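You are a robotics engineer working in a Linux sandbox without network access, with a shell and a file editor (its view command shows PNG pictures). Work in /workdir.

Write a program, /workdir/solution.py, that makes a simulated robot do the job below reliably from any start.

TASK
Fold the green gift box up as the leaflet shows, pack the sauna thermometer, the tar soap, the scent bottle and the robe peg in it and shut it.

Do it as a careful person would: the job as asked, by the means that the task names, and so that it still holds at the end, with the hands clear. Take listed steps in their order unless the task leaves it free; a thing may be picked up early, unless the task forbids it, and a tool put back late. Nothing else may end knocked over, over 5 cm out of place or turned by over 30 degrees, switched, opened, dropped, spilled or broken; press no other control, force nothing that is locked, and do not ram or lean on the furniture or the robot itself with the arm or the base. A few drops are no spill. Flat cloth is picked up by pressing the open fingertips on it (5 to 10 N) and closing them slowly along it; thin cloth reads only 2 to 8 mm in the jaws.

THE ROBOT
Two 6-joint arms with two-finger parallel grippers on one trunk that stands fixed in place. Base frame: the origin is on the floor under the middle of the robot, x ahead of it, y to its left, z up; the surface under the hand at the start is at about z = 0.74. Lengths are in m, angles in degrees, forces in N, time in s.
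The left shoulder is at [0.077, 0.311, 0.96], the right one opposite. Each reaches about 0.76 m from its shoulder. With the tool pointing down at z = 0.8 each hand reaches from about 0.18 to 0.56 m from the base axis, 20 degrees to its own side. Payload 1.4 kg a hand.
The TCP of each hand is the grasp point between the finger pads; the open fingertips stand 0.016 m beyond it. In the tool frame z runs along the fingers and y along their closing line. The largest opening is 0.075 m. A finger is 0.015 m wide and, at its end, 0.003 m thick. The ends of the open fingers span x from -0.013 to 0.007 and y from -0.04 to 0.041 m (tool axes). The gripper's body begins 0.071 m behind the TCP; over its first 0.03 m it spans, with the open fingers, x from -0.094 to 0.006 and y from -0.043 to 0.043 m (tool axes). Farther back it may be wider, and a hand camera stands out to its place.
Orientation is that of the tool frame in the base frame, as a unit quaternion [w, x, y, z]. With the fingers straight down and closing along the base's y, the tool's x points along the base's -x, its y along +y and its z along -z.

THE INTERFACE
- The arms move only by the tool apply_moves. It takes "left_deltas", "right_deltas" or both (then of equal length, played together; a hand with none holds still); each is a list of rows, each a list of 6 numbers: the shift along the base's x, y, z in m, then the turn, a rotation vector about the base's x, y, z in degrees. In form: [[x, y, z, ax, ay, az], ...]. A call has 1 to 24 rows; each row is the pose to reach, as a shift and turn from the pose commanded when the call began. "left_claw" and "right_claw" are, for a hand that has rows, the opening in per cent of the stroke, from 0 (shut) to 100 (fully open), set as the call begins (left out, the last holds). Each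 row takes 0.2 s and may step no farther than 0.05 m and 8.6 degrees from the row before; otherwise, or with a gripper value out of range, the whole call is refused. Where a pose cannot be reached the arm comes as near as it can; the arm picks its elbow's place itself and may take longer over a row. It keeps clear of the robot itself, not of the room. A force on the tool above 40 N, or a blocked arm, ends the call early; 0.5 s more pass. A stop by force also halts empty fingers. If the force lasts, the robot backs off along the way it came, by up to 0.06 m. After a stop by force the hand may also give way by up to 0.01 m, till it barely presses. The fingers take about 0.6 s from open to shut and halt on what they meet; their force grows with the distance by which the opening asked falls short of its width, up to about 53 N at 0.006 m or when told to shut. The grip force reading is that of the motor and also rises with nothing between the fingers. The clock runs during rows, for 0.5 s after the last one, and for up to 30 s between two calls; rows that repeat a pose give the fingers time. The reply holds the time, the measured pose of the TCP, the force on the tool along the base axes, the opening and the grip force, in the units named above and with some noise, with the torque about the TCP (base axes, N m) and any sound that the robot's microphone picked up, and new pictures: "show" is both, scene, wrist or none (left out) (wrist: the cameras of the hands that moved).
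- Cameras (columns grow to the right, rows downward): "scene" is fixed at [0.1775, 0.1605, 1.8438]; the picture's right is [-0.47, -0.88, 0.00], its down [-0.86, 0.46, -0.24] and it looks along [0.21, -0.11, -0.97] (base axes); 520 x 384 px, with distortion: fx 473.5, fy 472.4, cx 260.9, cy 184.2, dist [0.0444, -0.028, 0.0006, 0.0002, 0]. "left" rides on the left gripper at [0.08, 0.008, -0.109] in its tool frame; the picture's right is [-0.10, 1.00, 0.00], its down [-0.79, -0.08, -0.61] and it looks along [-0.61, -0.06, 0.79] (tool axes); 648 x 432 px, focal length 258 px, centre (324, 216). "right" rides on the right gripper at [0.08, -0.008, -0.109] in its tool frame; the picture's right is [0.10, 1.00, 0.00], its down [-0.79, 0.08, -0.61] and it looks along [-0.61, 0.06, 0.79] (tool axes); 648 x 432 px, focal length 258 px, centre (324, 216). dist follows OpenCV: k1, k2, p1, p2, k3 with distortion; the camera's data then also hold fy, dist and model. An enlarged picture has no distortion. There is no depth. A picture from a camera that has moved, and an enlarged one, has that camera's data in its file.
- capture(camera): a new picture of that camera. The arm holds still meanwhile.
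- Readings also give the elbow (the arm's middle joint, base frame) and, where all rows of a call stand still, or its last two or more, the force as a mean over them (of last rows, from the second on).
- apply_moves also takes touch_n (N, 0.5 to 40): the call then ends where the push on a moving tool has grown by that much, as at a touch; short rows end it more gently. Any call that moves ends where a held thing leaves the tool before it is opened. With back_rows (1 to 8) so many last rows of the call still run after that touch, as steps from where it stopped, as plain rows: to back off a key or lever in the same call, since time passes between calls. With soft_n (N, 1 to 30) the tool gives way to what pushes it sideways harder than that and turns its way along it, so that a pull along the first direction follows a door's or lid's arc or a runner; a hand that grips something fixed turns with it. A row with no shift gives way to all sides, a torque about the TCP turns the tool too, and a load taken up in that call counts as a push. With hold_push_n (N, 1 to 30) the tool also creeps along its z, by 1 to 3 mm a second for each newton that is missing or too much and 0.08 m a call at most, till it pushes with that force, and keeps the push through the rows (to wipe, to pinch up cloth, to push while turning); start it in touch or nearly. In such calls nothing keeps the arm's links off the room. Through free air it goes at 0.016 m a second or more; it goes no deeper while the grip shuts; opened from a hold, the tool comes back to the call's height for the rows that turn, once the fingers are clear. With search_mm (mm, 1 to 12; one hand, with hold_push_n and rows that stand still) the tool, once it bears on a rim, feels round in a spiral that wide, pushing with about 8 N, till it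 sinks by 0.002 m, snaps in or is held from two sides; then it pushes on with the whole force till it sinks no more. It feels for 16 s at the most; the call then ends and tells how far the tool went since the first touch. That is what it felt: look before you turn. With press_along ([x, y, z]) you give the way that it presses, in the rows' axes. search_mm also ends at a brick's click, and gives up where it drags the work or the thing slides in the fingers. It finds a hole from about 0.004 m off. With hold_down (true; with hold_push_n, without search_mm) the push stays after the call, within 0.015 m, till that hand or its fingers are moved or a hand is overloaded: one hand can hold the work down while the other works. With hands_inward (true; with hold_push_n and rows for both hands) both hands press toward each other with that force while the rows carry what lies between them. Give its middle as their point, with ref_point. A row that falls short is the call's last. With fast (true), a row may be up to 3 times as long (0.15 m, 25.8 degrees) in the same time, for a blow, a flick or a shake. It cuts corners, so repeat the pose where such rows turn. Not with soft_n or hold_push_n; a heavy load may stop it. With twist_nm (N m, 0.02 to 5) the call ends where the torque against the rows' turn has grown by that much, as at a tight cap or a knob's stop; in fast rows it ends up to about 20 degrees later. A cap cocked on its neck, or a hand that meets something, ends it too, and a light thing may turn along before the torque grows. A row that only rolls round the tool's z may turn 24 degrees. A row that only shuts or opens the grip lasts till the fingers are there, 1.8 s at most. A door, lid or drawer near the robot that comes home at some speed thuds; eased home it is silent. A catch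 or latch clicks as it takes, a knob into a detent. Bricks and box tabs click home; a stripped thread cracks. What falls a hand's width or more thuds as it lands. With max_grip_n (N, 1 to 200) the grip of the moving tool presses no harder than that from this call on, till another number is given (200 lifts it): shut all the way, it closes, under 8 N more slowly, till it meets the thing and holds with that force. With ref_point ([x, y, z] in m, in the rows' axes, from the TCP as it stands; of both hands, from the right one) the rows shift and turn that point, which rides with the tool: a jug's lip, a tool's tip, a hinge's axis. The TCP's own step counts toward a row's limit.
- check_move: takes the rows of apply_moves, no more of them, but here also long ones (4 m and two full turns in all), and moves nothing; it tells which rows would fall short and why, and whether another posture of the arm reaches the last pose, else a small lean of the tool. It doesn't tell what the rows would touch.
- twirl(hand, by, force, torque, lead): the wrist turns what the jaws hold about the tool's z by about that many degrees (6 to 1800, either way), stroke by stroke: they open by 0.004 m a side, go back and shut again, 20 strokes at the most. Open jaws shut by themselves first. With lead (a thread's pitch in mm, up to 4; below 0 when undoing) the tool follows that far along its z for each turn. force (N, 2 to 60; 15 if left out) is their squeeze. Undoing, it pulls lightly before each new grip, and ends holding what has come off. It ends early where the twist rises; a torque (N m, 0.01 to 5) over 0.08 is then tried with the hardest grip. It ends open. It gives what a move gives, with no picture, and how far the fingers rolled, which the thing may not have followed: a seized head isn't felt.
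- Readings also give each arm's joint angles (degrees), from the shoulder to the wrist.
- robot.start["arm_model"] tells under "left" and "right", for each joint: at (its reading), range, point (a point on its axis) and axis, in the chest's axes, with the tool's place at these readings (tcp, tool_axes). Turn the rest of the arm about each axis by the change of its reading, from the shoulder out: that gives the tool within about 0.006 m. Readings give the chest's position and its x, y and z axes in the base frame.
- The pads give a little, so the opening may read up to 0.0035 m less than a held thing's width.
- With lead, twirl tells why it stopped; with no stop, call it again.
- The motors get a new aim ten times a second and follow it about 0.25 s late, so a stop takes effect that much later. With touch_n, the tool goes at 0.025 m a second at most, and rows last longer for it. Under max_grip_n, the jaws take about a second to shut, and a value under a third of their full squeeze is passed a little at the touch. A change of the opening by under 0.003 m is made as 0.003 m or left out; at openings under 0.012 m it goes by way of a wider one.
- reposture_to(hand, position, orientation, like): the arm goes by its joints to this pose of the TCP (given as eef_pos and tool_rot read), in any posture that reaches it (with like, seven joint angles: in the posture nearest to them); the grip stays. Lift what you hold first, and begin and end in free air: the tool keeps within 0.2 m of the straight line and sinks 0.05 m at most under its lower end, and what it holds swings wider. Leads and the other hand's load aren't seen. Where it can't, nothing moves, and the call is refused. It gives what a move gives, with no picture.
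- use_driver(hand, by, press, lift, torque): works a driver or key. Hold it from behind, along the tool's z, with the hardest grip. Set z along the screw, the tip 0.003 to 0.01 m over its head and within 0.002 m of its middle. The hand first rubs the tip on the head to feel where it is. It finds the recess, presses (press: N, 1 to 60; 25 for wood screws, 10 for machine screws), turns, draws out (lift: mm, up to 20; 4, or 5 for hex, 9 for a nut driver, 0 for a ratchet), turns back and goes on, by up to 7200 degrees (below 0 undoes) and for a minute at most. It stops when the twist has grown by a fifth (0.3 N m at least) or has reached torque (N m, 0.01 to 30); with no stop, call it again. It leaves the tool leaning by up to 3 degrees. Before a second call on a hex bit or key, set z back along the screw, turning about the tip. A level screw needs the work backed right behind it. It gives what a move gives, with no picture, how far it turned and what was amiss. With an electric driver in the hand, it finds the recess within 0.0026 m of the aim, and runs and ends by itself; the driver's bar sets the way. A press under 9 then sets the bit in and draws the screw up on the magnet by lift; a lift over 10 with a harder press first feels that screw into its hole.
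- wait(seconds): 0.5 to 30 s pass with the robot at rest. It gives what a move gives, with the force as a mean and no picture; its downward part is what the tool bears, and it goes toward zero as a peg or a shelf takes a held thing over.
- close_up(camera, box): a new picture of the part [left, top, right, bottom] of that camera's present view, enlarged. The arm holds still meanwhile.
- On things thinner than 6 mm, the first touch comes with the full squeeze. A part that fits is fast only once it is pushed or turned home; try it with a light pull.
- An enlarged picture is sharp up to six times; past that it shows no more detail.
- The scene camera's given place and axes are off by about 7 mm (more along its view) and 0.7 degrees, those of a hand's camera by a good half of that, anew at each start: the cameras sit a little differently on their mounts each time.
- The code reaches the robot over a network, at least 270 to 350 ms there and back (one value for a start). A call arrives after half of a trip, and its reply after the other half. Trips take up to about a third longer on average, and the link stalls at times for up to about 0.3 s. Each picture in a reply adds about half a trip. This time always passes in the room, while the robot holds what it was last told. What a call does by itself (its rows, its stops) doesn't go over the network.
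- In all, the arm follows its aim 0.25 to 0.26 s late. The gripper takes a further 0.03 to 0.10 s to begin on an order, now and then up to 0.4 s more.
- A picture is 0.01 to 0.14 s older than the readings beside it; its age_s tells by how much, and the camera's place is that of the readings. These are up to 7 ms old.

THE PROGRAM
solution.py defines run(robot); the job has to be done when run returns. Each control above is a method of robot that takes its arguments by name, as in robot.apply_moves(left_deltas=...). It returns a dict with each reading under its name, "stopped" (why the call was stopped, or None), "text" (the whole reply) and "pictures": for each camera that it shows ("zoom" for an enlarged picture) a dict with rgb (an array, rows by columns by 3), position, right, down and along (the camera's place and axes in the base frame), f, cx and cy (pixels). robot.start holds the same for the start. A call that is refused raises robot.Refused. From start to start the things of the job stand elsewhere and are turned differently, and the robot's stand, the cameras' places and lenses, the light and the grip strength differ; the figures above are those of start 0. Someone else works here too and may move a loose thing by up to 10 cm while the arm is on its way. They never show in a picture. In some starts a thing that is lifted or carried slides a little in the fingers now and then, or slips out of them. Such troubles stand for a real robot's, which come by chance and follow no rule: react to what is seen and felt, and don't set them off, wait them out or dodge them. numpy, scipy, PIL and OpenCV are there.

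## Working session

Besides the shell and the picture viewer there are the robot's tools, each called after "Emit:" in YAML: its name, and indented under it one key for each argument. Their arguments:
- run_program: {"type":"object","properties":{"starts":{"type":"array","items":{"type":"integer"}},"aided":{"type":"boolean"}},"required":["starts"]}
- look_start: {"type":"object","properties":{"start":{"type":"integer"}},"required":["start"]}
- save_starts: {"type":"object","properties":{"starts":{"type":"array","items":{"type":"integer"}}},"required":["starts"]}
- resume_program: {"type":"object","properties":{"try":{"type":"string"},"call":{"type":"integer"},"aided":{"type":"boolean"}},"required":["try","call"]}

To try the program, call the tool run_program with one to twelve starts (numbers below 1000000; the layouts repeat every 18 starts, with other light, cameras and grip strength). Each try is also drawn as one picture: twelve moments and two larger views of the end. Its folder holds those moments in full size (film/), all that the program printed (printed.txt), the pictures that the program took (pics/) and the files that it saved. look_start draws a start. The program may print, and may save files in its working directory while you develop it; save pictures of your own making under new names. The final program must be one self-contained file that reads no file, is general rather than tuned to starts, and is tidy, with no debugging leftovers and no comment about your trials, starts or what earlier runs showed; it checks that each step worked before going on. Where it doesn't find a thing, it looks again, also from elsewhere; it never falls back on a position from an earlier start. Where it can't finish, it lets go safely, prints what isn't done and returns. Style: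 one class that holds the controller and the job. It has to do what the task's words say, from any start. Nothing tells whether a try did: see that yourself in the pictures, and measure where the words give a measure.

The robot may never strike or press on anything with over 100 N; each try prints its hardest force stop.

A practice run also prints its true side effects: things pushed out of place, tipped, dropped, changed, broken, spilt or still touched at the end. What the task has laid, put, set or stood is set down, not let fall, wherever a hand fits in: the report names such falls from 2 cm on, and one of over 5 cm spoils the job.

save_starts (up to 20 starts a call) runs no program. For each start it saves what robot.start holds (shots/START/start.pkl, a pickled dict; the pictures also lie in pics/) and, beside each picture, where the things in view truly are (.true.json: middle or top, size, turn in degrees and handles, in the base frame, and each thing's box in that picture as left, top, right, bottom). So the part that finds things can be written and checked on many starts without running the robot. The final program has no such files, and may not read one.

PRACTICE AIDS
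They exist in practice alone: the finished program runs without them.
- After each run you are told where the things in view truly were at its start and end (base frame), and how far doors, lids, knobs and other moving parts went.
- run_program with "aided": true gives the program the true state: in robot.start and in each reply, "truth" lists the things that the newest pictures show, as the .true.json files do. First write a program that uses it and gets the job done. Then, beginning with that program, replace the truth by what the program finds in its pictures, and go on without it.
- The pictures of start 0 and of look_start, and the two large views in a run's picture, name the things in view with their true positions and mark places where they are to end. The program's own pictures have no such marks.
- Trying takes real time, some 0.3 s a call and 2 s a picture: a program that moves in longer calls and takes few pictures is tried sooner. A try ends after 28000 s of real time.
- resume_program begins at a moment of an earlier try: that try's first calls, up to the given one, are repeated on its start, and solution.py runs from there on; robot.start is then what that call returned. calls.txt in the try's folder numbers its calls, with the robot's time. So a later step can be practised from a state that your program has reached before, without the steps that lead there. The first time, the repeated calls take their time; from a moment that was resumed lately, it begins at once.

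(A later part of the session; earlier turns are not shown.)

Emit:
run_program:
  starts: [367,368,369,370,371,372,373,374,375,376]

```text
start 367: the program ran to its end; ended at 1314 s after 554 calls; force stops 0; side effects: none; picture: runs/143_start367/film.png
truly, at the start (base frame, m): green gift box middle [0.347, 0.041, 0.741], turned -173.0 degrees; sauna thermometer middle [0.426, 0.404, 0.752], turned -173.0 degrees; green gift box inside top [0.347, 0.04, 0.743], turned -173.0 degrees; tar soap middle [0.325, 0.31, 0.752], turned -125.0 degrees; scent bottle middle [0.332, -0.353, 0.752], turned 179.0 degrees; robe peg middle [0.576, -0.272, 0.755], turned 136.0 degrees; green gift box wall top middle [0.331, 0.174, 0.741], turned to -0.0 degrees (shut 90.0, open 0.0); green gift box front wall middle [0.334, 0.146, 0.741], turned to -0.0 degrees (shut 90.0, open 0.0); green gift box inner wall middle [0.328, 0.2, 0.741], turned to -0.0 degrees (shut 90.0, open 0.0); green gift box right front ear middle [0.21, 0.134, 0.741], turned to -0.0 degrees (shut 90.0, open 0.0); green gift box right side middle [0.222, 0.027, 0.741], turned to 0.0 degrees (shut 90.0, open 0.0); green gift box left front ear middle [0.459, 0.162, 0.741], turned to -0.0 degrees (shut 90.0, open 0.0); green gift box left side middle [0.471, 0.056, 0.741], turned to 0.0 degrees (shut 90.0, open 0.0); green gift box lid flap middle [0.381, -0.259, 0.741], turned to 0.0 degrees (shut 90.0, open 0.0); green gift box back wall middle [0.359, -0.064, 0.741], turned to -0.0 degrees (shut 90.0, open 0.0); green gift box right back ear middle [0.234, -0.078, 0.741], turned to 0.0 degrees (shut 90.0, open 0.0)
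truly, at the end (base frame, m): green gift box middle [0.364, 0.003, 0.741], turned 180.0 degrees; green gift box inside top [0.364, 0.002, 0.743], turned 180.0 degrees; green gift box wall top middle [0.365, 0.082, 0.79], turned to 88.6 degrees (shut 90.0, open 0.0); green gift box front wall middle [0.365, 0.085, 0.766], turned to 89.5 degrees (shut 90.0, open 0.0); green gift box back wall middle [0.364, -0.079, 0.766], turned to 87.5 degrees (shut 90.0, open 0.0); green gift box inner wall middle [0.365, 0.079, 0.766], turned to 91.9 degrees (shut 90.0, open 0.0); green gift box lid flap middle [0.365, 0.074, 0.765], turned to 83.7 degrees (shut 90.0, open 0.0); green gift box left back ear middle [0.438, -0.076, 0.765], turned to 89.5 degrees (shut 90.0, open 0.0); green gift box lid middle [0.364, -0.004, 0.787], turned to 94.4 degrees (shut 90.0, open 0.0)
truly, parts that move: green gift box wall top turns from 90 (shut) to 0 (open) degrees: -0 at the start, -0.2 to 98 on the way, 88.6 at the end; green gift box front wall turns from 90 (shut) to 0 (open) degrees: -0 at the start, -1.5 to 90.6 on the way, 89.5 at the end; green gift box inner wall turns from 90 (shut) to 0 (open) degrees: -0 at the start, -0.2 to 113.7 on the way, 91.9 at the end; green gift box right front ear turns from 90 (shut) to 0 (open) degrees: -0 at the start, -76.1 to 164.4 on the way, 89.6 at the end; green gift box right side turns from 90 (shut) to 0 (open) degrees: 0 at the start, 0 to 160.1 on the way, 91 at the end; green gift box left front ear turns from 90 (shut) to 0 (open) degrees: -0 at the start, -73.2 to 161.4 on the way, 89.6 at the end; green gift box left side turns from 90 (shut) to 0 (open) degrees: 0 at the start, 0 to 159.4 on the way, 91.2 at the end; green gift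 box lid flap turns from 90 (shut) to 0 (open) degrees: 0 at the start, 0 to 121.7 on the way, 83.7 at the end

start 368: the program ran to its end; ended at 1361 s after 578 calls; force stops 0; side effects: none; picture: runs/143_start368/film.png
truly, at the start (base frame, m): green gift box middle [0.41, 0.033, 0.741], turned -175.0 degrees; sauna thermometer middle [0.527, 0.305, 0.752], turned -162.0 degrees; green gift box inside top [0.41, 0.031, 0.743], turned -175.0 degrees; tar soap middle [0.351, 0.326, 0.752], turned 142.0 degrees; scent bottle middle [0.442, -0.377, 0.752], turned 161.0 degrees; robe peg middle [0.246, -0.259, 0.755], turned -102.0 degrees; green gift box right front ear middle [0.275, 0.129, 0.741], turned to -0.0 degrees (shut 90.0, open 0.0); green gift box right lid wing middle [0.314, -0.186, 0.741], turned to 0.0 degrees (shut 90.0, open 0.0); green gift box lid middle [0.428, -0.172, 0.741], turned to 0.0 degrees (shut 90.0, open 0.0); green gift box right side middle [0.285, 0.022, 0.741], turned to 0.0 degrees (shut 90.0, open 0.0); green gift box front wall middle [0.4, 0.139, 0.741], turned to -0.0 degrees (shut 90.0, open 0.0); green gift box right back ear middle [0.294, -0.083, 0.741], turned to 0.0 degrees (shut 90.0, open 0.0); green gift box wall top middle [0.398, 0.166, 0.741], turned to -0.0 degrees (shut 90.0, open 0.0); green gift box back wall middle [0.419, -0.072, 0.741], turned to -0.0 degrees (shut 90.0, open 0.0); green gift box inner wall middle [0.395, 0.193, 0.741], turned to -0.0 degrees (shut 90.0, open 0.0); green gift box lid flap middle [0.437, -0.268, 0.741], turned to 0.0 degrees (shut 90.0, open 0.0)
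truly, at the end (base frame, m): green gift box middle [0.337, 0.013, 0.741], turned -179.0 degrees; green gift box inside top [0.337, 0.011, 0.743], turned -179.0 degrees; green gift box wall top middle [0.336, 0.091, 0.789], turned to 93.4 degrees (shut 90.0, open 0.0); green gift box front wall middle [0.336, 0.094, 0.766], turned to 89.4 degrees (shut 90.0, open 0.0); green gift box inner wall middle [0.336, 0.087, 0.766], turned to 85.8 degrees (shut 90.0, open 0.0); green gift box lid flap middle [0.336, 0.083, 0.764], turned to 84.9 degrees (shut 90.0, open 0.0); green gift box back wall middle [0.339, -0.07, 0.766], turned to 87.5 degrees (shut 90.0, open 0.0)
truly, parts that move: green gift box right front ear turns from 90 (shut) to 0 (open) degrees: -0 at the start, -76.1 to 162.7 on the way, 89.6 at the end; green gift box right lid wing turns from 90 (shut) to 0 (open) degrees: 0 at the start, 0 to 163.1 on the way, 93.5 at the end; green gift box lid turns from 90 (shut) to 0 (open) degrees: 0 at the start, -0.3 to 94.9 on the way, 94.8 at the end; green gift box right side turns from 90 (shut) to 0 (open) degrees: 0 at the start, 0 to 160.2 on the way, 91.1 at the end; green gift box front wall turns from 90 (shut) to 0 (open) degrees: -0 at the start, -0.9 to 90.6 on the way, 89.4 at the end; green gift box right back ear turns from 90 (shut) to 0 (open) degrees: 0 at the start, -76.1 to 162.4 on the way, 89.5 at the end; green gift box wall top turns from 90 (shut) to 0 (open) degrees: -0 at the start, -0.3 to 97.9 on the way, 93.4 at the end; green gift box back wall turns from 90 (shut) to 0 (open) degrees: -0 at the start, -1.5 to 90.6 on the way, 87.5 at the end

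start 369: the program ran to its end; ended at 1378 s after 572 calls; force stops 0; side effects: none; picture: runs/143_start369/film.png
truly, at the start (base frame, m): green gift box middle [0.319, -0.081, 0.741], turned -179.0 degrees; sauna thermometer middle [0.419, 0.393, 0.752], turned -154.0 degrees; green gift box inside top [0.319, -0.083, 0.743], turned -179.0 degrees; tar soap middle [0.307, 0.306, 0.752], turned -5.0 degrees; scent bottle middle [0.532, -0.308, 0.752], turned -69.0 degrees; robe peg middle [0.352, -0.49, 0.755], turned -126.0 degrees; green gift box inner wall middle [0.315, 0.079, 0.741], turned to 0.0 degrees (shut 90.0, open 0.0); green gift box wall top middle [0.316, 0.052, 0.741], turned to -0.0 degrees (shut 90.0, open 0.0); green gift box back wall middle [0.322, -0.187, 0.741], turned to -0.0 degrees (shut 90.0, open 0.0); green gift box left back ear middle [0.447, -0.183, 0.741], turned to 0.0 degrees (shut 90.0, open 0.0); green gift box lid middle [0.325, -0.287, 0.741], turned to 0.0 degrees (shut 90.0, open 0.0); green gift box left lid wing middle [0.44, -0.288, 0.741], turned to 0.0 degrees (shut 90.0, open 0.0); green gift box front wall middle [0.317, 0.025, 0.741], turned to -0.0 degrees (shut 90.0, open 0.0); green gift box right front ear middle [0.191, 0.023, 0.741], turned to -0.0 degrees (shut 90.0, open 0.0); green gift box left side middle [0.445, -0.078, 0.741], turned to 0.0 degrees (shut 90.0, open 0.0); green gift box left front ear middle [0.442, 0.029, 0.741], turned to -0.0 degrees (shut 90.0, open 0.0)
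truly, at the end (base frame, m): green gift box middle [0.339, -0.001, 0.741], turned -179.0 degrees; green gift box inside top [0.339, -0.003, 0.743], turned -179.0 degrees; green gift box wall top middle [0.338, 0.077, 0.789], turned to 92.1 degrees (shut 90.0, open 0.0); green gift box back wall middle [0.341, -0.084, 0.766], turned to 87.6 degrees (shut 90.0, open 0.0); green gift box front wall middle [0.338, 0.081, 0.766], turned to 89.4 degrees (shut 90.0, open 0.0); green gift box inner wall middle [0.338, 0.074, 0.766], turned to 87.1 degrees (shut 90.0, open 0.0); green gift box lid flap middle [0.338, 0.069, 0.764], turned to 85.0 degrees (shut 90.0, open 0.0); green gift box left back ear middle [0.415, -0.078, 0.765], turned to 89.5 degrees (shut 90.0, open 0.0); green gift box lid middle [0.34, -0.008, 0.786], turned to 94.7 degrees (shut 90.0, open 0.0)
truly, parts that move: green gift box inner wall turns from 90 (shut) to 0 (open) degrees: 0 at the start, 0 to 111.9 on the way, 87.1 at the end; green gift box wall top turns from 90 (shut) to 0 (open) degrees: -0 at the start, -0.3 to 95.4 on the way, 92.1 at the end; green gift box back wall turns from 90 (shut) to 0 (open) degrees: -0 at the start, -1.5 to 90.6 on the way, 87.6 at the end; green gift box left back ear turns from 90 (shut) to 0 (open) degrees: 0 at the start, -75 to 160.3 on the way, 89.5 at the end; green gift box lid turns from 90 (shut) to 0 (open) degrees: 0 at the start, -0.4 to 94.9 on the way, 94.7 at the end; green gift box left lid wing turns from 90 (shut) to 0 (open) degrees: 0 at the start, 0 to 171.7 on the way, 98.7 at the end; green gift box front wall turns from 90 (shut) to 0 (open) degrees: -0 at the start, -0.6 to 90.6 on the way, 89.4 at the end; green gift box right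 front ear turns from 90 (shut) to 0 (open) degrees: -0 at the start, -76.7 to 161.7 on the way, 89.6 at the end
Trying again: stopped in row 5 (right hand): the held thing left the tool; the commanded pose is now the measured one

start 370: the program ran to its end; ended at 1261 s after 547 calls; force stops 0; side effects: none; picture: runs/143_start370/film.png
truly, at the start (base frame, m): green gift box middle [0.371, -0.048, 0.741], turned -178.0 degrees; sauna thermometer middle [0.454, 0.31, 0.752], turned 174.0 degrees; green gift box inside top [0.371, -0.05, 0.743], turned -178.0 degrees; tar soap middle [0.556, 0.216, 0.752], turned -146.0 degrees; scent bottle middle [0.398, -0.431, 0.752], turned -150.0 degrees; robe peg middle [0.629, -0.374, 0.755], turned -124.0 degrees; green gift box lid middle [0.378, -0.254, 0.741], turned to 0.0 degrees (shut 90.0, open 0.0); green gift box lid flap middle [0.382, -0.35, 0.741], turned to 0.0 degrees (shut 90.0, open 0.0); green gift box back wall middle [0.375, -0.154, 0.741], turned to -0.0 degrees (shut 90.0, open 0.0); green gift box right lid wing middle [0.263, -0.262, 0.741], turned to 0.0 degrees (shut 90.0, open 0.0); green gift box left lid wing middle [0.494, -0.253, 0.741], turned to 0.0 degrees (shut 90.0, open 0.0); green gift box right back ear middle [0.249, -0.158, 0.741], turned to 0.0 degrees (shut 90.0, open 0.0); green gift box right front ear middle [0.241, 0.055, 0.741], turned to -0.0 degrees (shut 90.0, open 0.0); green gift box left back ear middle [0.5, -0.148, 0.741], turned to 0.0 degrees (shut 90.0, open 0.0); green gift box wall top middle [0.366, 0.085, 0.741], turned to -0.0 degrees (shut 90.0, open 0.0); green gift box inner wall middle [0.365, 0.112, 0.741], turned to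 -0.0 degrees (shut 90.0, open 0.0)
truly, at the end (base frame, m): green gift box middle [0.359, 0.006, 0.741], turned -179.0 degrees; green gift box inside top [0.359, 0.004, 0.743], turned -179.0 degrees; green gift box wall top middle [0.357, 0.085, 0.79], turned to 88.7 degrees (shut 90.0, open 0.0); green gift box front wall middle [0.357, 0.088, 0.766], turned to 89.5 degrees (shut 90.0, open 0.0); green gift box back wall middle [0.36, -0.077, 0.766], turned to 87.5 degrees (shut 90.0, open 0.0); green gift box inner wall middle [0.357, 0.081, 0.766], turned to 91.9 degrees (shut 90.0, open 0.0); green gift box lid flap middle [0.358, 0.077, 0.764], turned to 83.6 degrees (shut 90.0, open 0.0); green gift box left back ear middle [0.434, -0.071, 0.765], turned to 89.5 degrees (shut 90.0, open 0.0); green gift box lid middle [0.359, -0.001, 0.787], turned to 94.5 degrees (shut 90.0, open 0.0)
truly, parts that move: green gift box lid turns from 90 (shut) to 0 (open) degrees: 0 at the start, -0.5 to 94.9 on the way, 94.5 at the end; green gift box lid flap turns from 90 (shut) to 0 (open) degrees: 0 at the start, 0 to 118 on the way, 83.6 at the end; green gift box back wall turns from 90 (shut) to 0 (open) degrees: -0 at the start, -1.5 to 90.6 on the way, 87.5 at the end; green gift box right lid wing turns from 90 (shut) to 0 (open) degrees: 0 at the start, 0 to 166.6 on the way, 95.6 at the end; green gift box left lid wing turns from 90 (shut) to 0 (open) degrees: 0 at the start, 0 to 166.2 on the way, 96.2 at the end; green gift box right back ear turns from 90 (shut) to 0 (open) degrees: 0 at the start, -77.6 to 162.7 on the way, 89.5 at the end; green gift box right front ear turns from 90 (shut) to 0 (open) degrees: -0 at the start, -77.7 to 163.9 on the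 way, 89.6 at the end; green gift box left back ear turns from 90 (shut) to 0 (open) degrees: 0 at the start, -70 to 159 on the way, 89.5 at the end

start 371: the program ran to its end; ended at 1314 s after 551 calls; force stops 0; side effects: none; picture: runs/143_start371/film.png
truly, at the start (base frame, m): green gift box middle [0.365, -0.073, 0.741], turned 163.0 degrees; sauna thermometer middle [0.505, 0.329, 0.752], turned 37.0 degrees; green gift box inside top [0.364, -0.075, 0.743], turned 163.0 degrees; tar soap middle [0.295, 0.256, 0.752], turned -58.0 degrees; scent bottle middle [0.448, -0.431, 0.752], turned -119.0 degrees; robe peg middle [0.493, -0.339, 0.755], turned 128.0 degrees; green gift box right front ear middle [0.275, 0.066, 0.741], turned to -0.0 degrees (shut 90.0, open 0.0); green gift box wall top middle [0.403, 0.055, 0.741], turned to -0.0 degrees (shut 90.0, open 0.0); green gift box front wall middle [0.395, 0.029, 0.741], turned to -0.0 degrees (shut 90.0, open 0.0); green gift box inner wall middle [0.41, 0.081, 0.741], turned to -0.0 degrees (shut 90.0, open 0.0); green gift box back wall middle [0.334, -0.174, 0.741], turned to -0.0 degrees (shut 90.0, open 0.0); green gift box right side middle [0.244, -0.037, 0.741], turned to 0.0 degrees (shut 90.0, open 0.0); green gift box right back ear middle [0.214, -0.138, 0.741], turned to 0.0 degrees (shut 90.0, open 0.0); green gift box lid middle [0.306, -0.271, 0.741], turned to 0.0 degrees (shut 90.0, open 0.0); green gift box right lid wing middle [0.194, -0.241, 0.741], turned to 0.0 degrees (shut 90.0, open 0.0); green gift box left back ear middle [0.455, -0.209, 0.741], turned to 0.0 degrees (shut 90.0, open 0.0)
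truly, at the end (base frame, m): green gift box middle [0.343, 0.004, 0.741], turned -179.0 degrees; green gift box inside top [0.343, 0.003, 0.743], turned -179.0 degrees; green gift box wall top middle [0.341, 0.083, 0.79], turned to 89.8 degrees (shut 90.0, open 0.0); green gift box back wall middle [0.345, -0.078, 0.766], turned to 87.5 degrees (shut 90.0, open 0.0); green gift box front wall middle [0.341, 0.086, 0.766], turned to 89.5 degrees (shut 90.0, open 0.0); green gift box inner wall middle [0.341, 0.08, 0.766], turned to 90.7 degrees (shut 90.0, open 0.0); green gift box lid flap middle [0.341, 0.075, 0.764], turned to 83.6 degrees (shut 90.0, open 0.0); green gift box lid middle [0.343, -0.003, 0.787], turned to 94.6 degrees (shut 90.0, open 0.0)
truly, parts that move: green gift box right front ear turns from 90 (shut) to 0 (open) degrees: -0 at the start, -77.3 to 161.3 on the way, 89.6 at the end; green gift box wall top turns from 90 (shut) to 0 (open) degrees: -0 at the start, -0.3 to 98.2 on the way, 89.8 at the end; green gift box front wall turns from 90 (shut) to 0 (open) degrees: -0 at the start, -1 to 90.7 on the way, 89.5 at the end; green gift box inner wall turns from 90 (shut) to 0 (open) degrees: -0 at the start, -0.2 to 111.1 on the way, 90.7 at the end; green gift box back wall turns from 90 (shut) to 0 (open) degrees: -0 at the start, -1.5 to 90.5 on the way, 87.5 at the end; green gift box right side turns from 90 (shut) to 0 (open) degrees: 0 at the start, 0 to 160.5 on the way, 91.4 at the end; green gift box right back ear turns from 90 (shut) to 0 (open) degrees: 0 at the start, -77.2 to 160.6 on the way, 89.5 at the end; green gift box lid turns from 90 (shut) to 0 (open) degrees: 0 at the start, -0.4 to 94.9 on the way, 94.6 at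 the end

start 372: the program ran to its end; ended at 1439 s after 595 calls; force stops 0; side effects: none; picture: runs/143_start372/film.png
truly, at the start (base frame, m): green gift box middle [0.404, 0.191, 0.741], turned -172.0 degrees; sauna thermometer middle [0.599, 0.398, 0.752], turned 109.0 degrees; green gift box inside top [0.404, 0.189, 0.743], turned -172.0 degrees; tar soap middle [0.409, 0.433, 0.752], turned -102.0 degrees; scent bottle middle [0.44, -0.223, 0.752], turned 104.0 degrees; robe peg middle [0.558, -0.327, 0.755], turned 171.0 degrees; green gift box right front ear middle [0.265, 0.28, 0.741], turned to -0.0 degrees (shut 90.0, open 0.0); green gift box right side middle [0.28, 0.174, 0.741], turned to 0.0 degrees (shut 90.0, open 0.0); green gift box front wall middle [0.39, 0.295, 0.741], turned to -0.0 degrees (shut 90.0, open 0.0); green gift box wall top middle [0.386, 0.323, 0.741], turned to -0.0 degrees (shut 90.0, open 0.0); green gift box inner wall middle [0.383, 0.349, 0.741], turned to -0.0 degrees (shut 90.0, open 0.0); green gift box right back ear middle [0.294, 0.069, 0.741], turned to 0.0 degrees (shut 90.0, open 0.0); green gift box back wall middle [0.419, 0.086, 0.741], turned to -0.0 degrees (shut 90.0, open 0.0); green gift box left front ear middle [0.514, 0.314, 0.741], turned to -0.0 degrees (shut 90.0, open 0.0); green gift box left side middle [0.529, 0.208, 0.741], turned to 0.0 degrees (shut 90.0, open 0.0); green gift box left back ear middle [0.543, 0.103, 0.741], turned to 0.0 degrees (shut 90.0, open 0.0)
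truly, at the end (base frame, m): green gift box middle [0.37, -0.003, 0.741], turned 180.0 degrees; green gift box wall top middle [0.37, 0.075, 0.789], turned to 94.8 degrees (shut 90.0, open 0.0); green gift box back wall middle [0.37, -0.086, 0.766], turned to 87.5 degrees (shut 90.0, open 0.0); green gift box front wall middle [0.37, 0.079, 0.766], turned to 89.4 degrees (shut 90.0, open 0.0); green gift box inner wall middle [0.37, 0.071, 0.765], turned to 84.3 degrees (shut 90.0, open 0.0); green gift box lid flap middle [0.37, 0.067, 0.763], turned to 84.8 degrees (shut 90.0, open 0.0); green gift box lid middle [0.37, -0.01, 0.786], turned to 94.9 degrees (shut 90.0, open 0.0)
truly, parts that move: green gift box right front ear turns from 90 (shut) to 0 (open) degrees: -0 at the start, -75.4 to 163.8 on the way, 89.6 at the end; green gift box right side turns from 90 (shut) to 0 (open) degrees: 0 at the start, 0 to 159.9 on the way, 91.5 at the end; green gift box front wall turns from 90 (shut) to 0 (open) degrees: -0 at the start, -0.4 to 90.6 on the way, 89.4 at the end; green gift box wall top turns from 90 (shut) to 0 (open) degrees: -0 at the start, -0.3 to 97.1 on the way, 94.8 at the end; green gift box inner wall turns from 90 (shut) to 0 (open) degrees: -0 at the start, -0 to 108 on the way, 84.3 at the end; green gift box right back ear turns from 90 (shut) to 0 (open) degrees: 0 at the start, -75.4 to 161.3 on the way, 89.5 at the end; green gift box back wall turns from 90 (shut) to 0 (open) degrees: -0 at the start, -1.5 to 90.5 on the way, 87.5 at the end; green gift box left front ear turns from 90 (shut) to 0 (open) degrees: -0 at the start, -71.2 to 161.2 on the way, 89.6 at the end
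Trying again: stopped in row 7 (right hand): the held thing left the tool; the commanded pose is now the measured one

start 373: the program ran to its end; ended at 1392 s after 594 calls; force stops 0; side effects: none; picture: runs/143_start373/film.png
truly, at the start (base frame, m): green gift box middle [0.316, -0.011, 0.741], turned 172.0 degrees; sauna thermometer middle [0.388, 0.331, 0.752], turned 103.0 degrees; green gift box inside top [0.316, -0.013, 0.743], turned 172.0 degrees; tar soap middle [0.252, 0.268, 0.752], turned -169.0 degrees; scent bottle middle [0.36, -0.403, 0.752], turned -164.0 degrees; robe peg middle [0.615, -0.389, 0.755], turned 8.0 degrees; green gift box front wall middle [0.332, 0.093, 0.741], turned to -0.0 degrees (shut 90.0, open 0.0); green gift box wall top middle [0.335, 0.12, 0.741], turned to -0.0 degrees (shut 90.0, open 0.0); green gift box inner wall middle [0.339, 0.147, 0.741], turned to -0.0 degrees (shut 90.0, open 0.0); green gift box back wall middle [0.301, -0.116, 0.741], turned to -0.0 degrees (shut 90.0, open 0.0); green gift box left back ear middle [0.426, -0.134, 0.741], turned to 0.0 degrees (shut 90.0, open 0.0); green gift box left lid wing middle [0.401, -0.235, 0.741], turned to 0.0 degrees (shut 90.0, open 0.0); green gift box lid middle [0.287, -0.216, 0.741], turned to 0.0 degrees (shut 90.0, open 0.0); green gift box right front ear middle [0.208, 0.113, 0.741], turned to -0.0 degrees (shut 90.0, open 0.0); green gift box left front ear middle [0.456, 0.077, 0.741], turned to -0.0 degrees (shut 90.0, open 0.0); green gift box right side middle [0.192, 0.006, 0.741], turned to 0.0 degrees (shut 90.0, open 0.0)
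truly, at the end (base frame, m): green gift box middle [0.348, 0.0, 0.741], turned 180.0 degrees; green gift box inside top [0.348, -0.002, 0.743], turned 180.0 degrees; green gift box wall top middle [0.348, 0.078, 0.789], turned to 92.8 degrees (shut 90.0, open 0.0); green gift box back wall middle [0.348, -0.083, 0.766], turned to 87.6 degrees (shut 90.0, open 0.0); green gift box front wall middle [0.348, 0.081, 0.766], turned to 89.4 degrees (shut 90.0, open 0.0); green gift box inner wall middle [0.348, 0.074, 0.766], turned to 86.4 degrees (shut 90.0, open 0.0); green gift box lid flap middle [0.348, 0.07, 0.763], turned to 84.9 degrees (shut 90.0, open 0.0); green gift box lid middle [0.348, -0.008, 0.786], turned to 94.8 degrees (shut 90.0, open 0.0)
truly, parts that move: green gift box front wall turns from 90 (shut) to 0 (open) degrees: -0 at the start, -0.9 to 90.6 on the way, 89.4 at the end; green gift box wall top turns from 90 (shut) to 0 (open) degrees: -0 at the start, -0.3 to 98 on the way, 92.8 at the end; green gift box inner wall turns from 90 (shut) to 0 (open) degrees: -0 at the start, -0.1 to 109 on the way, 86.4 at the end; green gift box back wall turns from 90 (shut) to 0 (open) degrees: -0 at the start, -1.3 to 90.5 on the way, 87.6 at the end; green gift box left back ear turns from 90 (shut) to 0 (open) degrees: 0 at the start, -74.9 to 158.6 on the way, 89.5 at the end; green gift box left lid wing turns from 90 (shut) to 0 (open) degrees: 0 at the start, 0 to 162.2 on the way, 93.5 at the end; green gift box lid turns from 90 (shut) to 0 (open) degrees: 0 at the start, -0.4 to 94.8 on the way, 94.8 at the end; green gift box right front ear turns from 90 (shut) to 0 (open) degrees: -0 at the start, -77.5 to 160.9 on the way, 89.6 at the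 end
Trying again: stopped in row 12 (left hand): the held thing left the tool; the commanded pose is now the measured one

start 374: the program ran to its end; ended at 1335 s after 562 calls; force stops 0; side effects: none; picture: runs/143_start374/film.png
truly, at the start (base frame, m): green gift box middle [0.365, -0.029, 0.741], turned -174.0 degrees; sauna thermometer middle [0.694, 0.162, 0.752], turned 120.0 degrees; green gift box inside top [0.365, -0.031, 0.743], turned -174.0 degrees; tar soap middle [0.257, 0.306, 0.752], turned -16.0 degrees; scent bottle middle [0.486, -0.429, 0.752], turned 154.0 degrees; robe peg middle [0.285, -0.439, 0.755], turned 101.0 degrees; green gift box right front ear middle [0.229, 0.064, 0.742], turned to 0.0 degrees (shut 90.0, open 0.0); green gift box front wall middle [0.354, 0.076, 0.742], turned to 0.0 degrees (shut 90.0, open 0.0); green gift box wall top middle [0.351, 0.103, 0.742], turned to 0.0 degrees (shut 90.0, open 0.0); green gift box right side middle [0.24, -0.042, 0.741], turned to 0.0 degrees (shut 90.0, open 0.0); green gift box inner wall middle [0.348, 0.13, 0.742], turned to 0.0 degrees (shut 90.0, open 0.0); green gift box right lid wing middle [0.272, -0.25, 0.741], turned to 0.0 degrees (shut 90.0, open 0.0); green gift box lid middle [0.386, -0.234, 0.742], turned to -0.0 degrees (shut 90.0, open 0.0); green gift box right back ear middle [0.251, -0.147, 0.741], turned to 0.0 degrees (shut 90.0, open 0.0); green gift box lid flap middle [0.396, -0.33, 0.742], turned to 0.0 degrees (shut 90.0, open 0.0); green gift box back wall middle [0.376, -0.134, 0.741], turned to 0.0 degrees (shut 90.0, open 0.0)
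truly, at the end (base frame, m): green gift box middle [0.348, -0.001, 0.741], turned 180.0 degrees; green gift box inside top [0.348, -0.002, 0.743], turned 180.0 degrees; green gift box wall top middle [0.348, 0.078, 0.79], turned to 89.2 degrees (shut 90.0, open 0.0); green gift box front wall middle [0.348, 0.081, 0.766], turned to 89.5 degrees (shut 90.0, open 0.0); green gift box back wall middle [0.348, -0.083, 0.766], turned to 87.5 degrees (shut 90.0, open 0.0); green gift box inner wall middle [0.348, 0.075, 0.766], turned to 91.3 degrees (shut 90.0, open 0.0); green gift box lid flap middle [0.348, 0.07, 0.765], turned to 83.9 degrees (shut 90.0, open 0.0); green gift box lid middle [0.348, -0.008, 0.787], turned to 94.3 degrees (shut 90.0, open 0.0)
truly, parts that move: green gift box right front ear turns from 90 (shut) to 0 (open) degrees: 0 at the start, -78 to 157.9 on the way, 89.6 at the end; green gift box front wall turns from 90 (shut) to 0 (open) degrees: 0 at the start, -1.3 to 90.7 on the way, 89.5 at the end; green gift box wall top turns from 90 (shut) to 0 (open) degrees: 0 at the start, -0.3 to 97.9 on the way, 89.2 at the end; green gift box right side turns from 90 (shut) to 0 (open) degrees: 0 at the start, 0 to 160.7 on the way, 91.4 at the end; green gift box inner wall turns from 90 (shut) to 0 (open) degrees: 0 at the start, -0.3 to 108.6 on the way, 91.3 at the end; green gift box right lid wing turns from 90 (shut) to 0 (open) degrees: 0 at the start, 0 to 170 on the way, 97.6 at the end; green gift box lid turns from 90 (shut) to 0 (open) degrees: -0 at the start, -0.4 to 94.8 on the way, 94.3 at the end; green gift box right back ear turns from 90 (shut) to 0 (open) degrees: 0 at the start, -78 to 161.9 on the way, 89.5 at the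 end

start 375: the program ran to its end; ended at 1414 s after 580 calls; force stops 0; side effects: none; picture: runs/143_start375/film.png
truly, at the start (base frame, m): green gift box middle [0.414, 0.114, 0.741], turned 165.0 degrees; sauna thermometer middle [0.652, 0.414, 0.752], turned 158.0 degrees; green gift box inside top [0.413, 0.112, 0.743], turned 165.0 degrees; tar soap middle [0.616, 0.229, 0.752], turned 102.0 degrees; scent bottle middle [0.525, -0.254, 0.752], turned 172.0 degrees; robe peg middle [0.484, -0.328, 0.755], turned 115.0 degrees; green gift box lid middle [0.36, -0.086, 0.741], turned to 0.0 degrees (shut 90.0, open 0.0); green gift box lid flap middle [0.335, -0.178, 0.741], turned to 0.0 degrees (shut 90.0, open 0.0); green gift box right lid wing middle [0.248, -0.059, 0.741], turned to 0.0 degrees (shut 90.0, open 0.0); green gift box back wall middle [0.386, 0.012, 0.741], turned to -0.0 degrees (shut 90.0, open 0.0); green gift box left lid wing middle [0.471, -0.119, 0.741], turned to 0.0 degrees (shut 90.0, open 0.0); green gift box right back ear middle [0.265, 0.045, 0.741], turned to 0.0 degrees (shut 90.0, open 0.0); green gift box left back ear middle [0.508, -0.021, 0.741], turned to 0.0 degrees (shut 90.0, open 0.0); green gift box right side middle [0.293, 0.146, 0.741], turned to 0.0 degrees (shut 90.0, open 0.0); green gift box left side middle [0.535, 0.081, 0.741], turned to 0.0 degrees (shut 90.0, open 0.0); green gift box right front ear middle [0.321, 0.25, 0.741], turned to -0.0 degrees (shut 90.0, open 0.0)
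truly, at the end (base frame, m): green gift box middle [0.359, 0.007, 0.741], turned -179.0 degrees; green gift box inside top [0.359, 0.006, 0.743], turned -179.0 degrees; green gift box wall top middle [0.357, 0.086, 0.79], turned to 88.5 degrees (shut 90.0, open 0.0); green gift box front wall middle [0.357, 0.089, 0.766], turned to 89.5 degrees (shut 90.0, open 0.0); green gift box back wall middle [0.361, -0.075, 0.766], turned to 87.5 degrees (shut 90.0, open 0.0); green gift box inner wall middle [0.357, 0.083, 0.766], turned to 92.0 degrees (shut 90.0, open 0.0); green gift box lid flap middle [0.357, 0.078, 0.764], turned to 83.7 degrees (shut 90.0, open 0.0); green gift box left back ear middle [0.435, -0.069, 0.765], turned to 89.5 degrees (shut 90.0, open 0.0); green gift box lid middle [0.359, 0.0, 0.787], turned to 94.5 degrees (shut 90.0, open 0.0)
truly, parts that move: green gift box lid turns from 90 (shut) to 0 (open) degrees: 0 at the start, -0.3 to 94.9 on the way, 94.5 at the end; green gift box lid flap turns from 90 (shut) to 0 (open) degrees: 0 at the start, 0 to 119.9 on the way, 83.7 at the end; green gift box right lid wing turns from 90 (shut) to 0 (open) degrees: 0 at the start, 0 to 166.4 on the way, 95.4 at the end; green gift box back wall turns from 90 (shut) to 0 (open) degrees: -0 at the start, -1.5 to 90.5 on the way, 87.5 at the end; green gift box left lid wing turns from 90 (shut) to 0 (open) degrees: 0 at the start, 0 to 165.6 on the way, 95.5 at the end; green gift box right back ear turns from 90 (shut) to 0 (open) degrees: 0 at the start, -76.1 to 161.3 on the way, 89.5 at the end; green gift box left back ear turns from 90 (shut) to 0 (open) degrees: 0 at the start, -74.5 to 158.3 on the way, 89.5 at the end; green gift box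 right side turns from 90 (shut) to 0 (open) degrees: 0 at the start, 0 to 160.2 on the way, 91.4 at the end

start 376: the program ran to its end; ended at 1293 s after 563 calls; force stops 0; side effects: none; picture: runs/143_start376/film.png
truly, at the start (base frame, m): green gift box middle [0.424, -0.039, 0.741], turned 161.0 degrees; sauna thermometer middle [0.564, 0.272, 0.752], turned 8.0 degrees; green gift box inside top [0.424, -0.041, 0.743], turned 161.0 degrees; tar soap middle [0.442, 0.314, 0.752], turned -45.0 degrees; scent bottle middle [0.527, -0.314, 0.752], turned -89.0 degrees; robe peg middle [0.3, -0.457, 0.755], turned -117.0 degrees; green gift box lid middle [0.359, -0.234, 0.741], turned to 0.0 degrees (shut 90.0, open 0.0); green gift box left lid wing middle [0.467, -0.274, 0.741], turned to 0.0 degrees (shut 90.0, open 0.0); green gift box lid flap middle [0.328, -0.326, 0.741], turned to 0.0 degrees (shut 90.0, open 0.0); green gift box back wall middle [0.39, -0.139, 0.741], turned to -0.0 degrees (shut 90.0, open 0.0); green gift box right lid wing middle [0.248, -0.201, 0.741], turned to 0.0 degrees (shut 90.0, open 0.0); green gift box left back ear middle [0.51, -0.178, 0.741], turned to 0.0 degrees (shut 90.0, open 0.0); green gift box right front ear middle [0.339, 0.103, 0.741], turned to -0.0 degrees (shut 90.0, open 0.0); green gift box right side middle [0.305, 0.001, 0.741], turned to 0.0 degrees (shut 90.0, open 0.0); green gift box right back ear middle [0.272, -0.099, 0.741], turned to 0.0 degrees (shut 90.0, open 0.0); green gift box left side middle [0.543, -0.079, 0.741], turned to 0.0 degrees (shut 90.0, open 0.0)
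truly, at the end (base frame, m): green gift box middle [0.366, 0.002, 0.741], turned -179.0 degrees; green gift box wall top middle [0.365, 0.081, 0.79], turned to 88.6 degrees (shut 90.0, open 0.0); green gift box front wall middle [0.365, 0.084, 0.766], turned to 89.5 degrees (shut 90.0, open 0.0); green gift box back wall middle [0.367, -0.08, 0.766], turned to 87.5 degrees (shut 90.0, open 0.0); green gift box inner wall middle [0.365, 0.077, 0.766], turned to 91.9 degrees (shut 90.0, open 0.0); green gift box lid flap middle [0.365, 0.073, 0.764], turned to 83.6 degrees (shut 90.0, open 0.0); green gift box lid middle [0.366, -0.005, 0.787], turned to 94.5 degrees (shut 90.0, open 0.0)
truly, parts that move: green gift box lid turns from 90 (shut) to 0 (open) degrees: 0 at the start, -0.4 to 94.9 on the way, 94.5 at the end; green gift box left lid wing turns from 90 (shut) to 0 (open) degrees: 0 at the start, 0 to 166.5 on the way, 95.6 at the end; green gift box lid flap turns from 90 (shut) to 0 (open) degrees: 0 at the start, 0 to 118.3 on the way, 83.6 at the end; green gift box back wall turns from 90 (shut) to 0 (open) degrees: -0 at the start, -1.5 to 90.6 on the way, 87.5 at the end; green gift box right lid wing turns from 90 (shut) to 0 (open) degrees: 0 at the start, 0 to 165 on the way, 94.4 at the end; green gift box left back ear turns from 90 (shut) to 0 (open) degrees: 0 at the start, -73.7 to 155.8 on the way, 89.4 at the end; green gift box right front ear turns from 90 (shut) to 0 (open) degrees: -0 at the start, -76.3 to 160.1 on the way, 89.6 at the end; green gift box right side turns from 90 (shut) to 0 (open) degrees: 0 at the start, 0 to 160.2 on the way, 90.8 at the end
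Trying again: the box is not where it was
```

```bash
cd /workdir && cp solution.py bak/solution_run143.py && cat tools/endpics && python3 tools/endpics 143
```

```text
#!/usr/bin/env python3
"""endpics RUN: for each start, the last look into the packed box and the last look at the shut box"""
import sys,glob,os,cv2,numpy as np
rows=[]
for d in sorted(glob.glob(f'/workdir/runs/{sys.argv[1]}_*')):
    p=sorted(glob.glob(d+'/pics/*.png'),key=lambda f:int(os.path.basename(f).split('_')[0]))
    a,b=(cv2.imread(p[i]) for i in (int(sys.argv[2]) if len(sys.argv)>2 else -10,-3))
    im=np.hstack([cv2.resize(a[:340,100:550],(318,240)),cv2.resize(b[:340,100:550],(318,240))]); im=np.uint8((im/255)**.75*255)
    cv2.putText(im,d[-3:],(4,20),0,.7,(0,255,255),2); rows.append(im)
if len(rows)%2: rows.append(rows[0]*0)
cv2.imwrite('/tmp/m.png',np.vstack([np.hstack(rows[i:i+2]) for i in range(0,len(rows),2)]))
```

View /tmp/m.png

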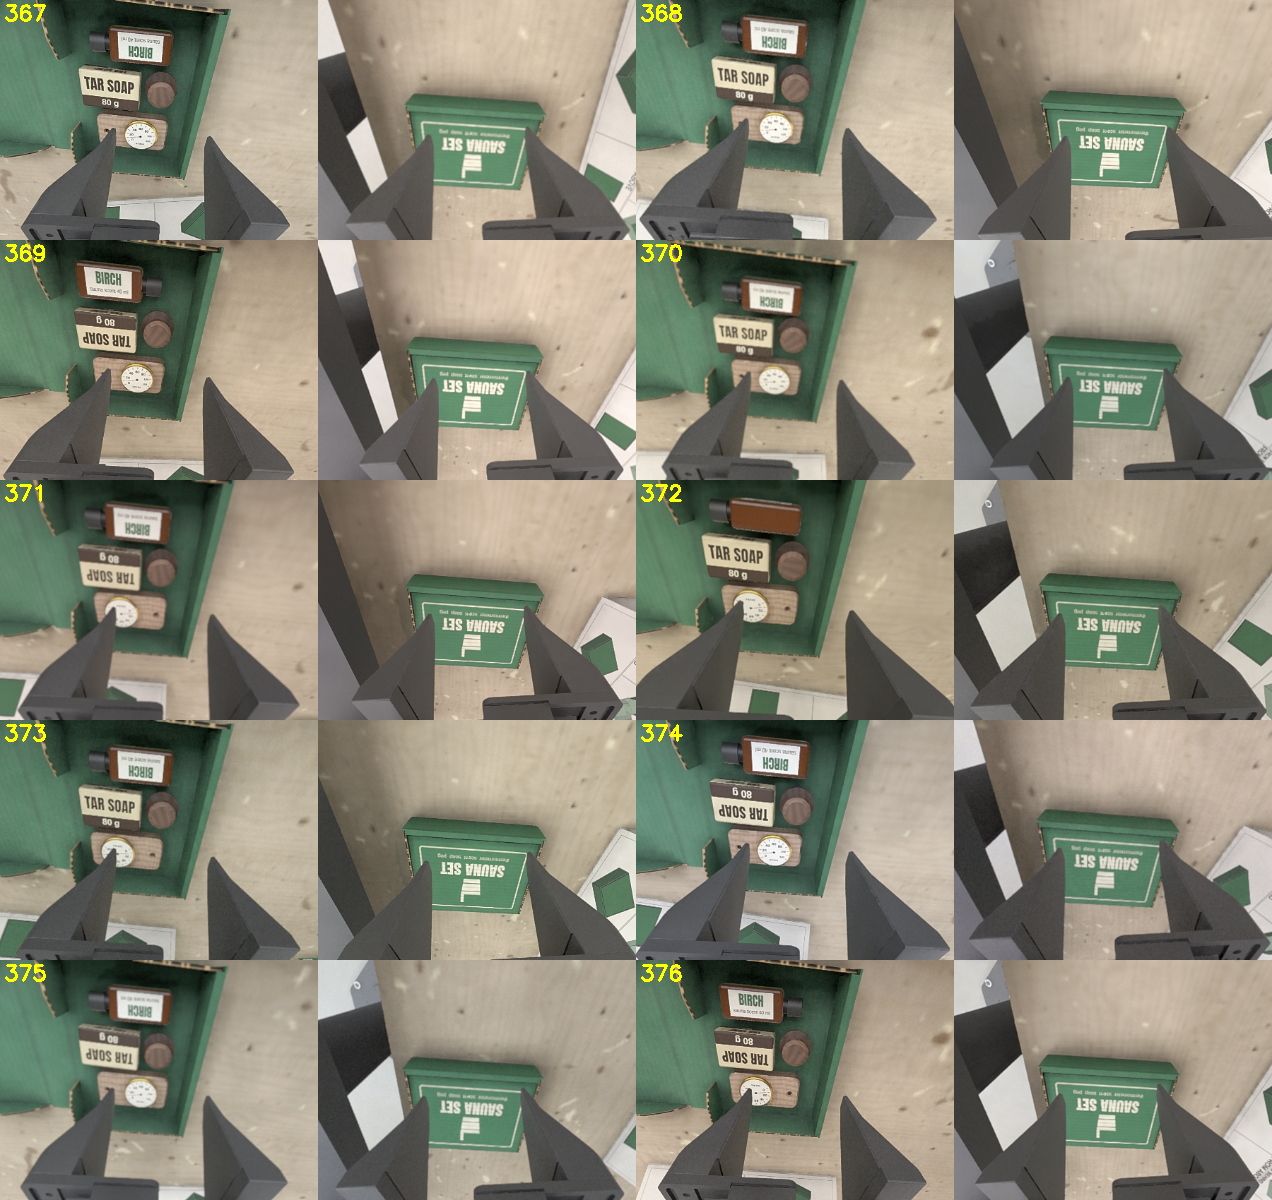

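```bash
cd /workdir && cp dev/full_run.py solution.py && cat solution.py
```

```text
import sys; sys.path.insert(0,'/workdir/dev')
from har import *
def run(robot): guarded(robot, lambda b:b.play())
```

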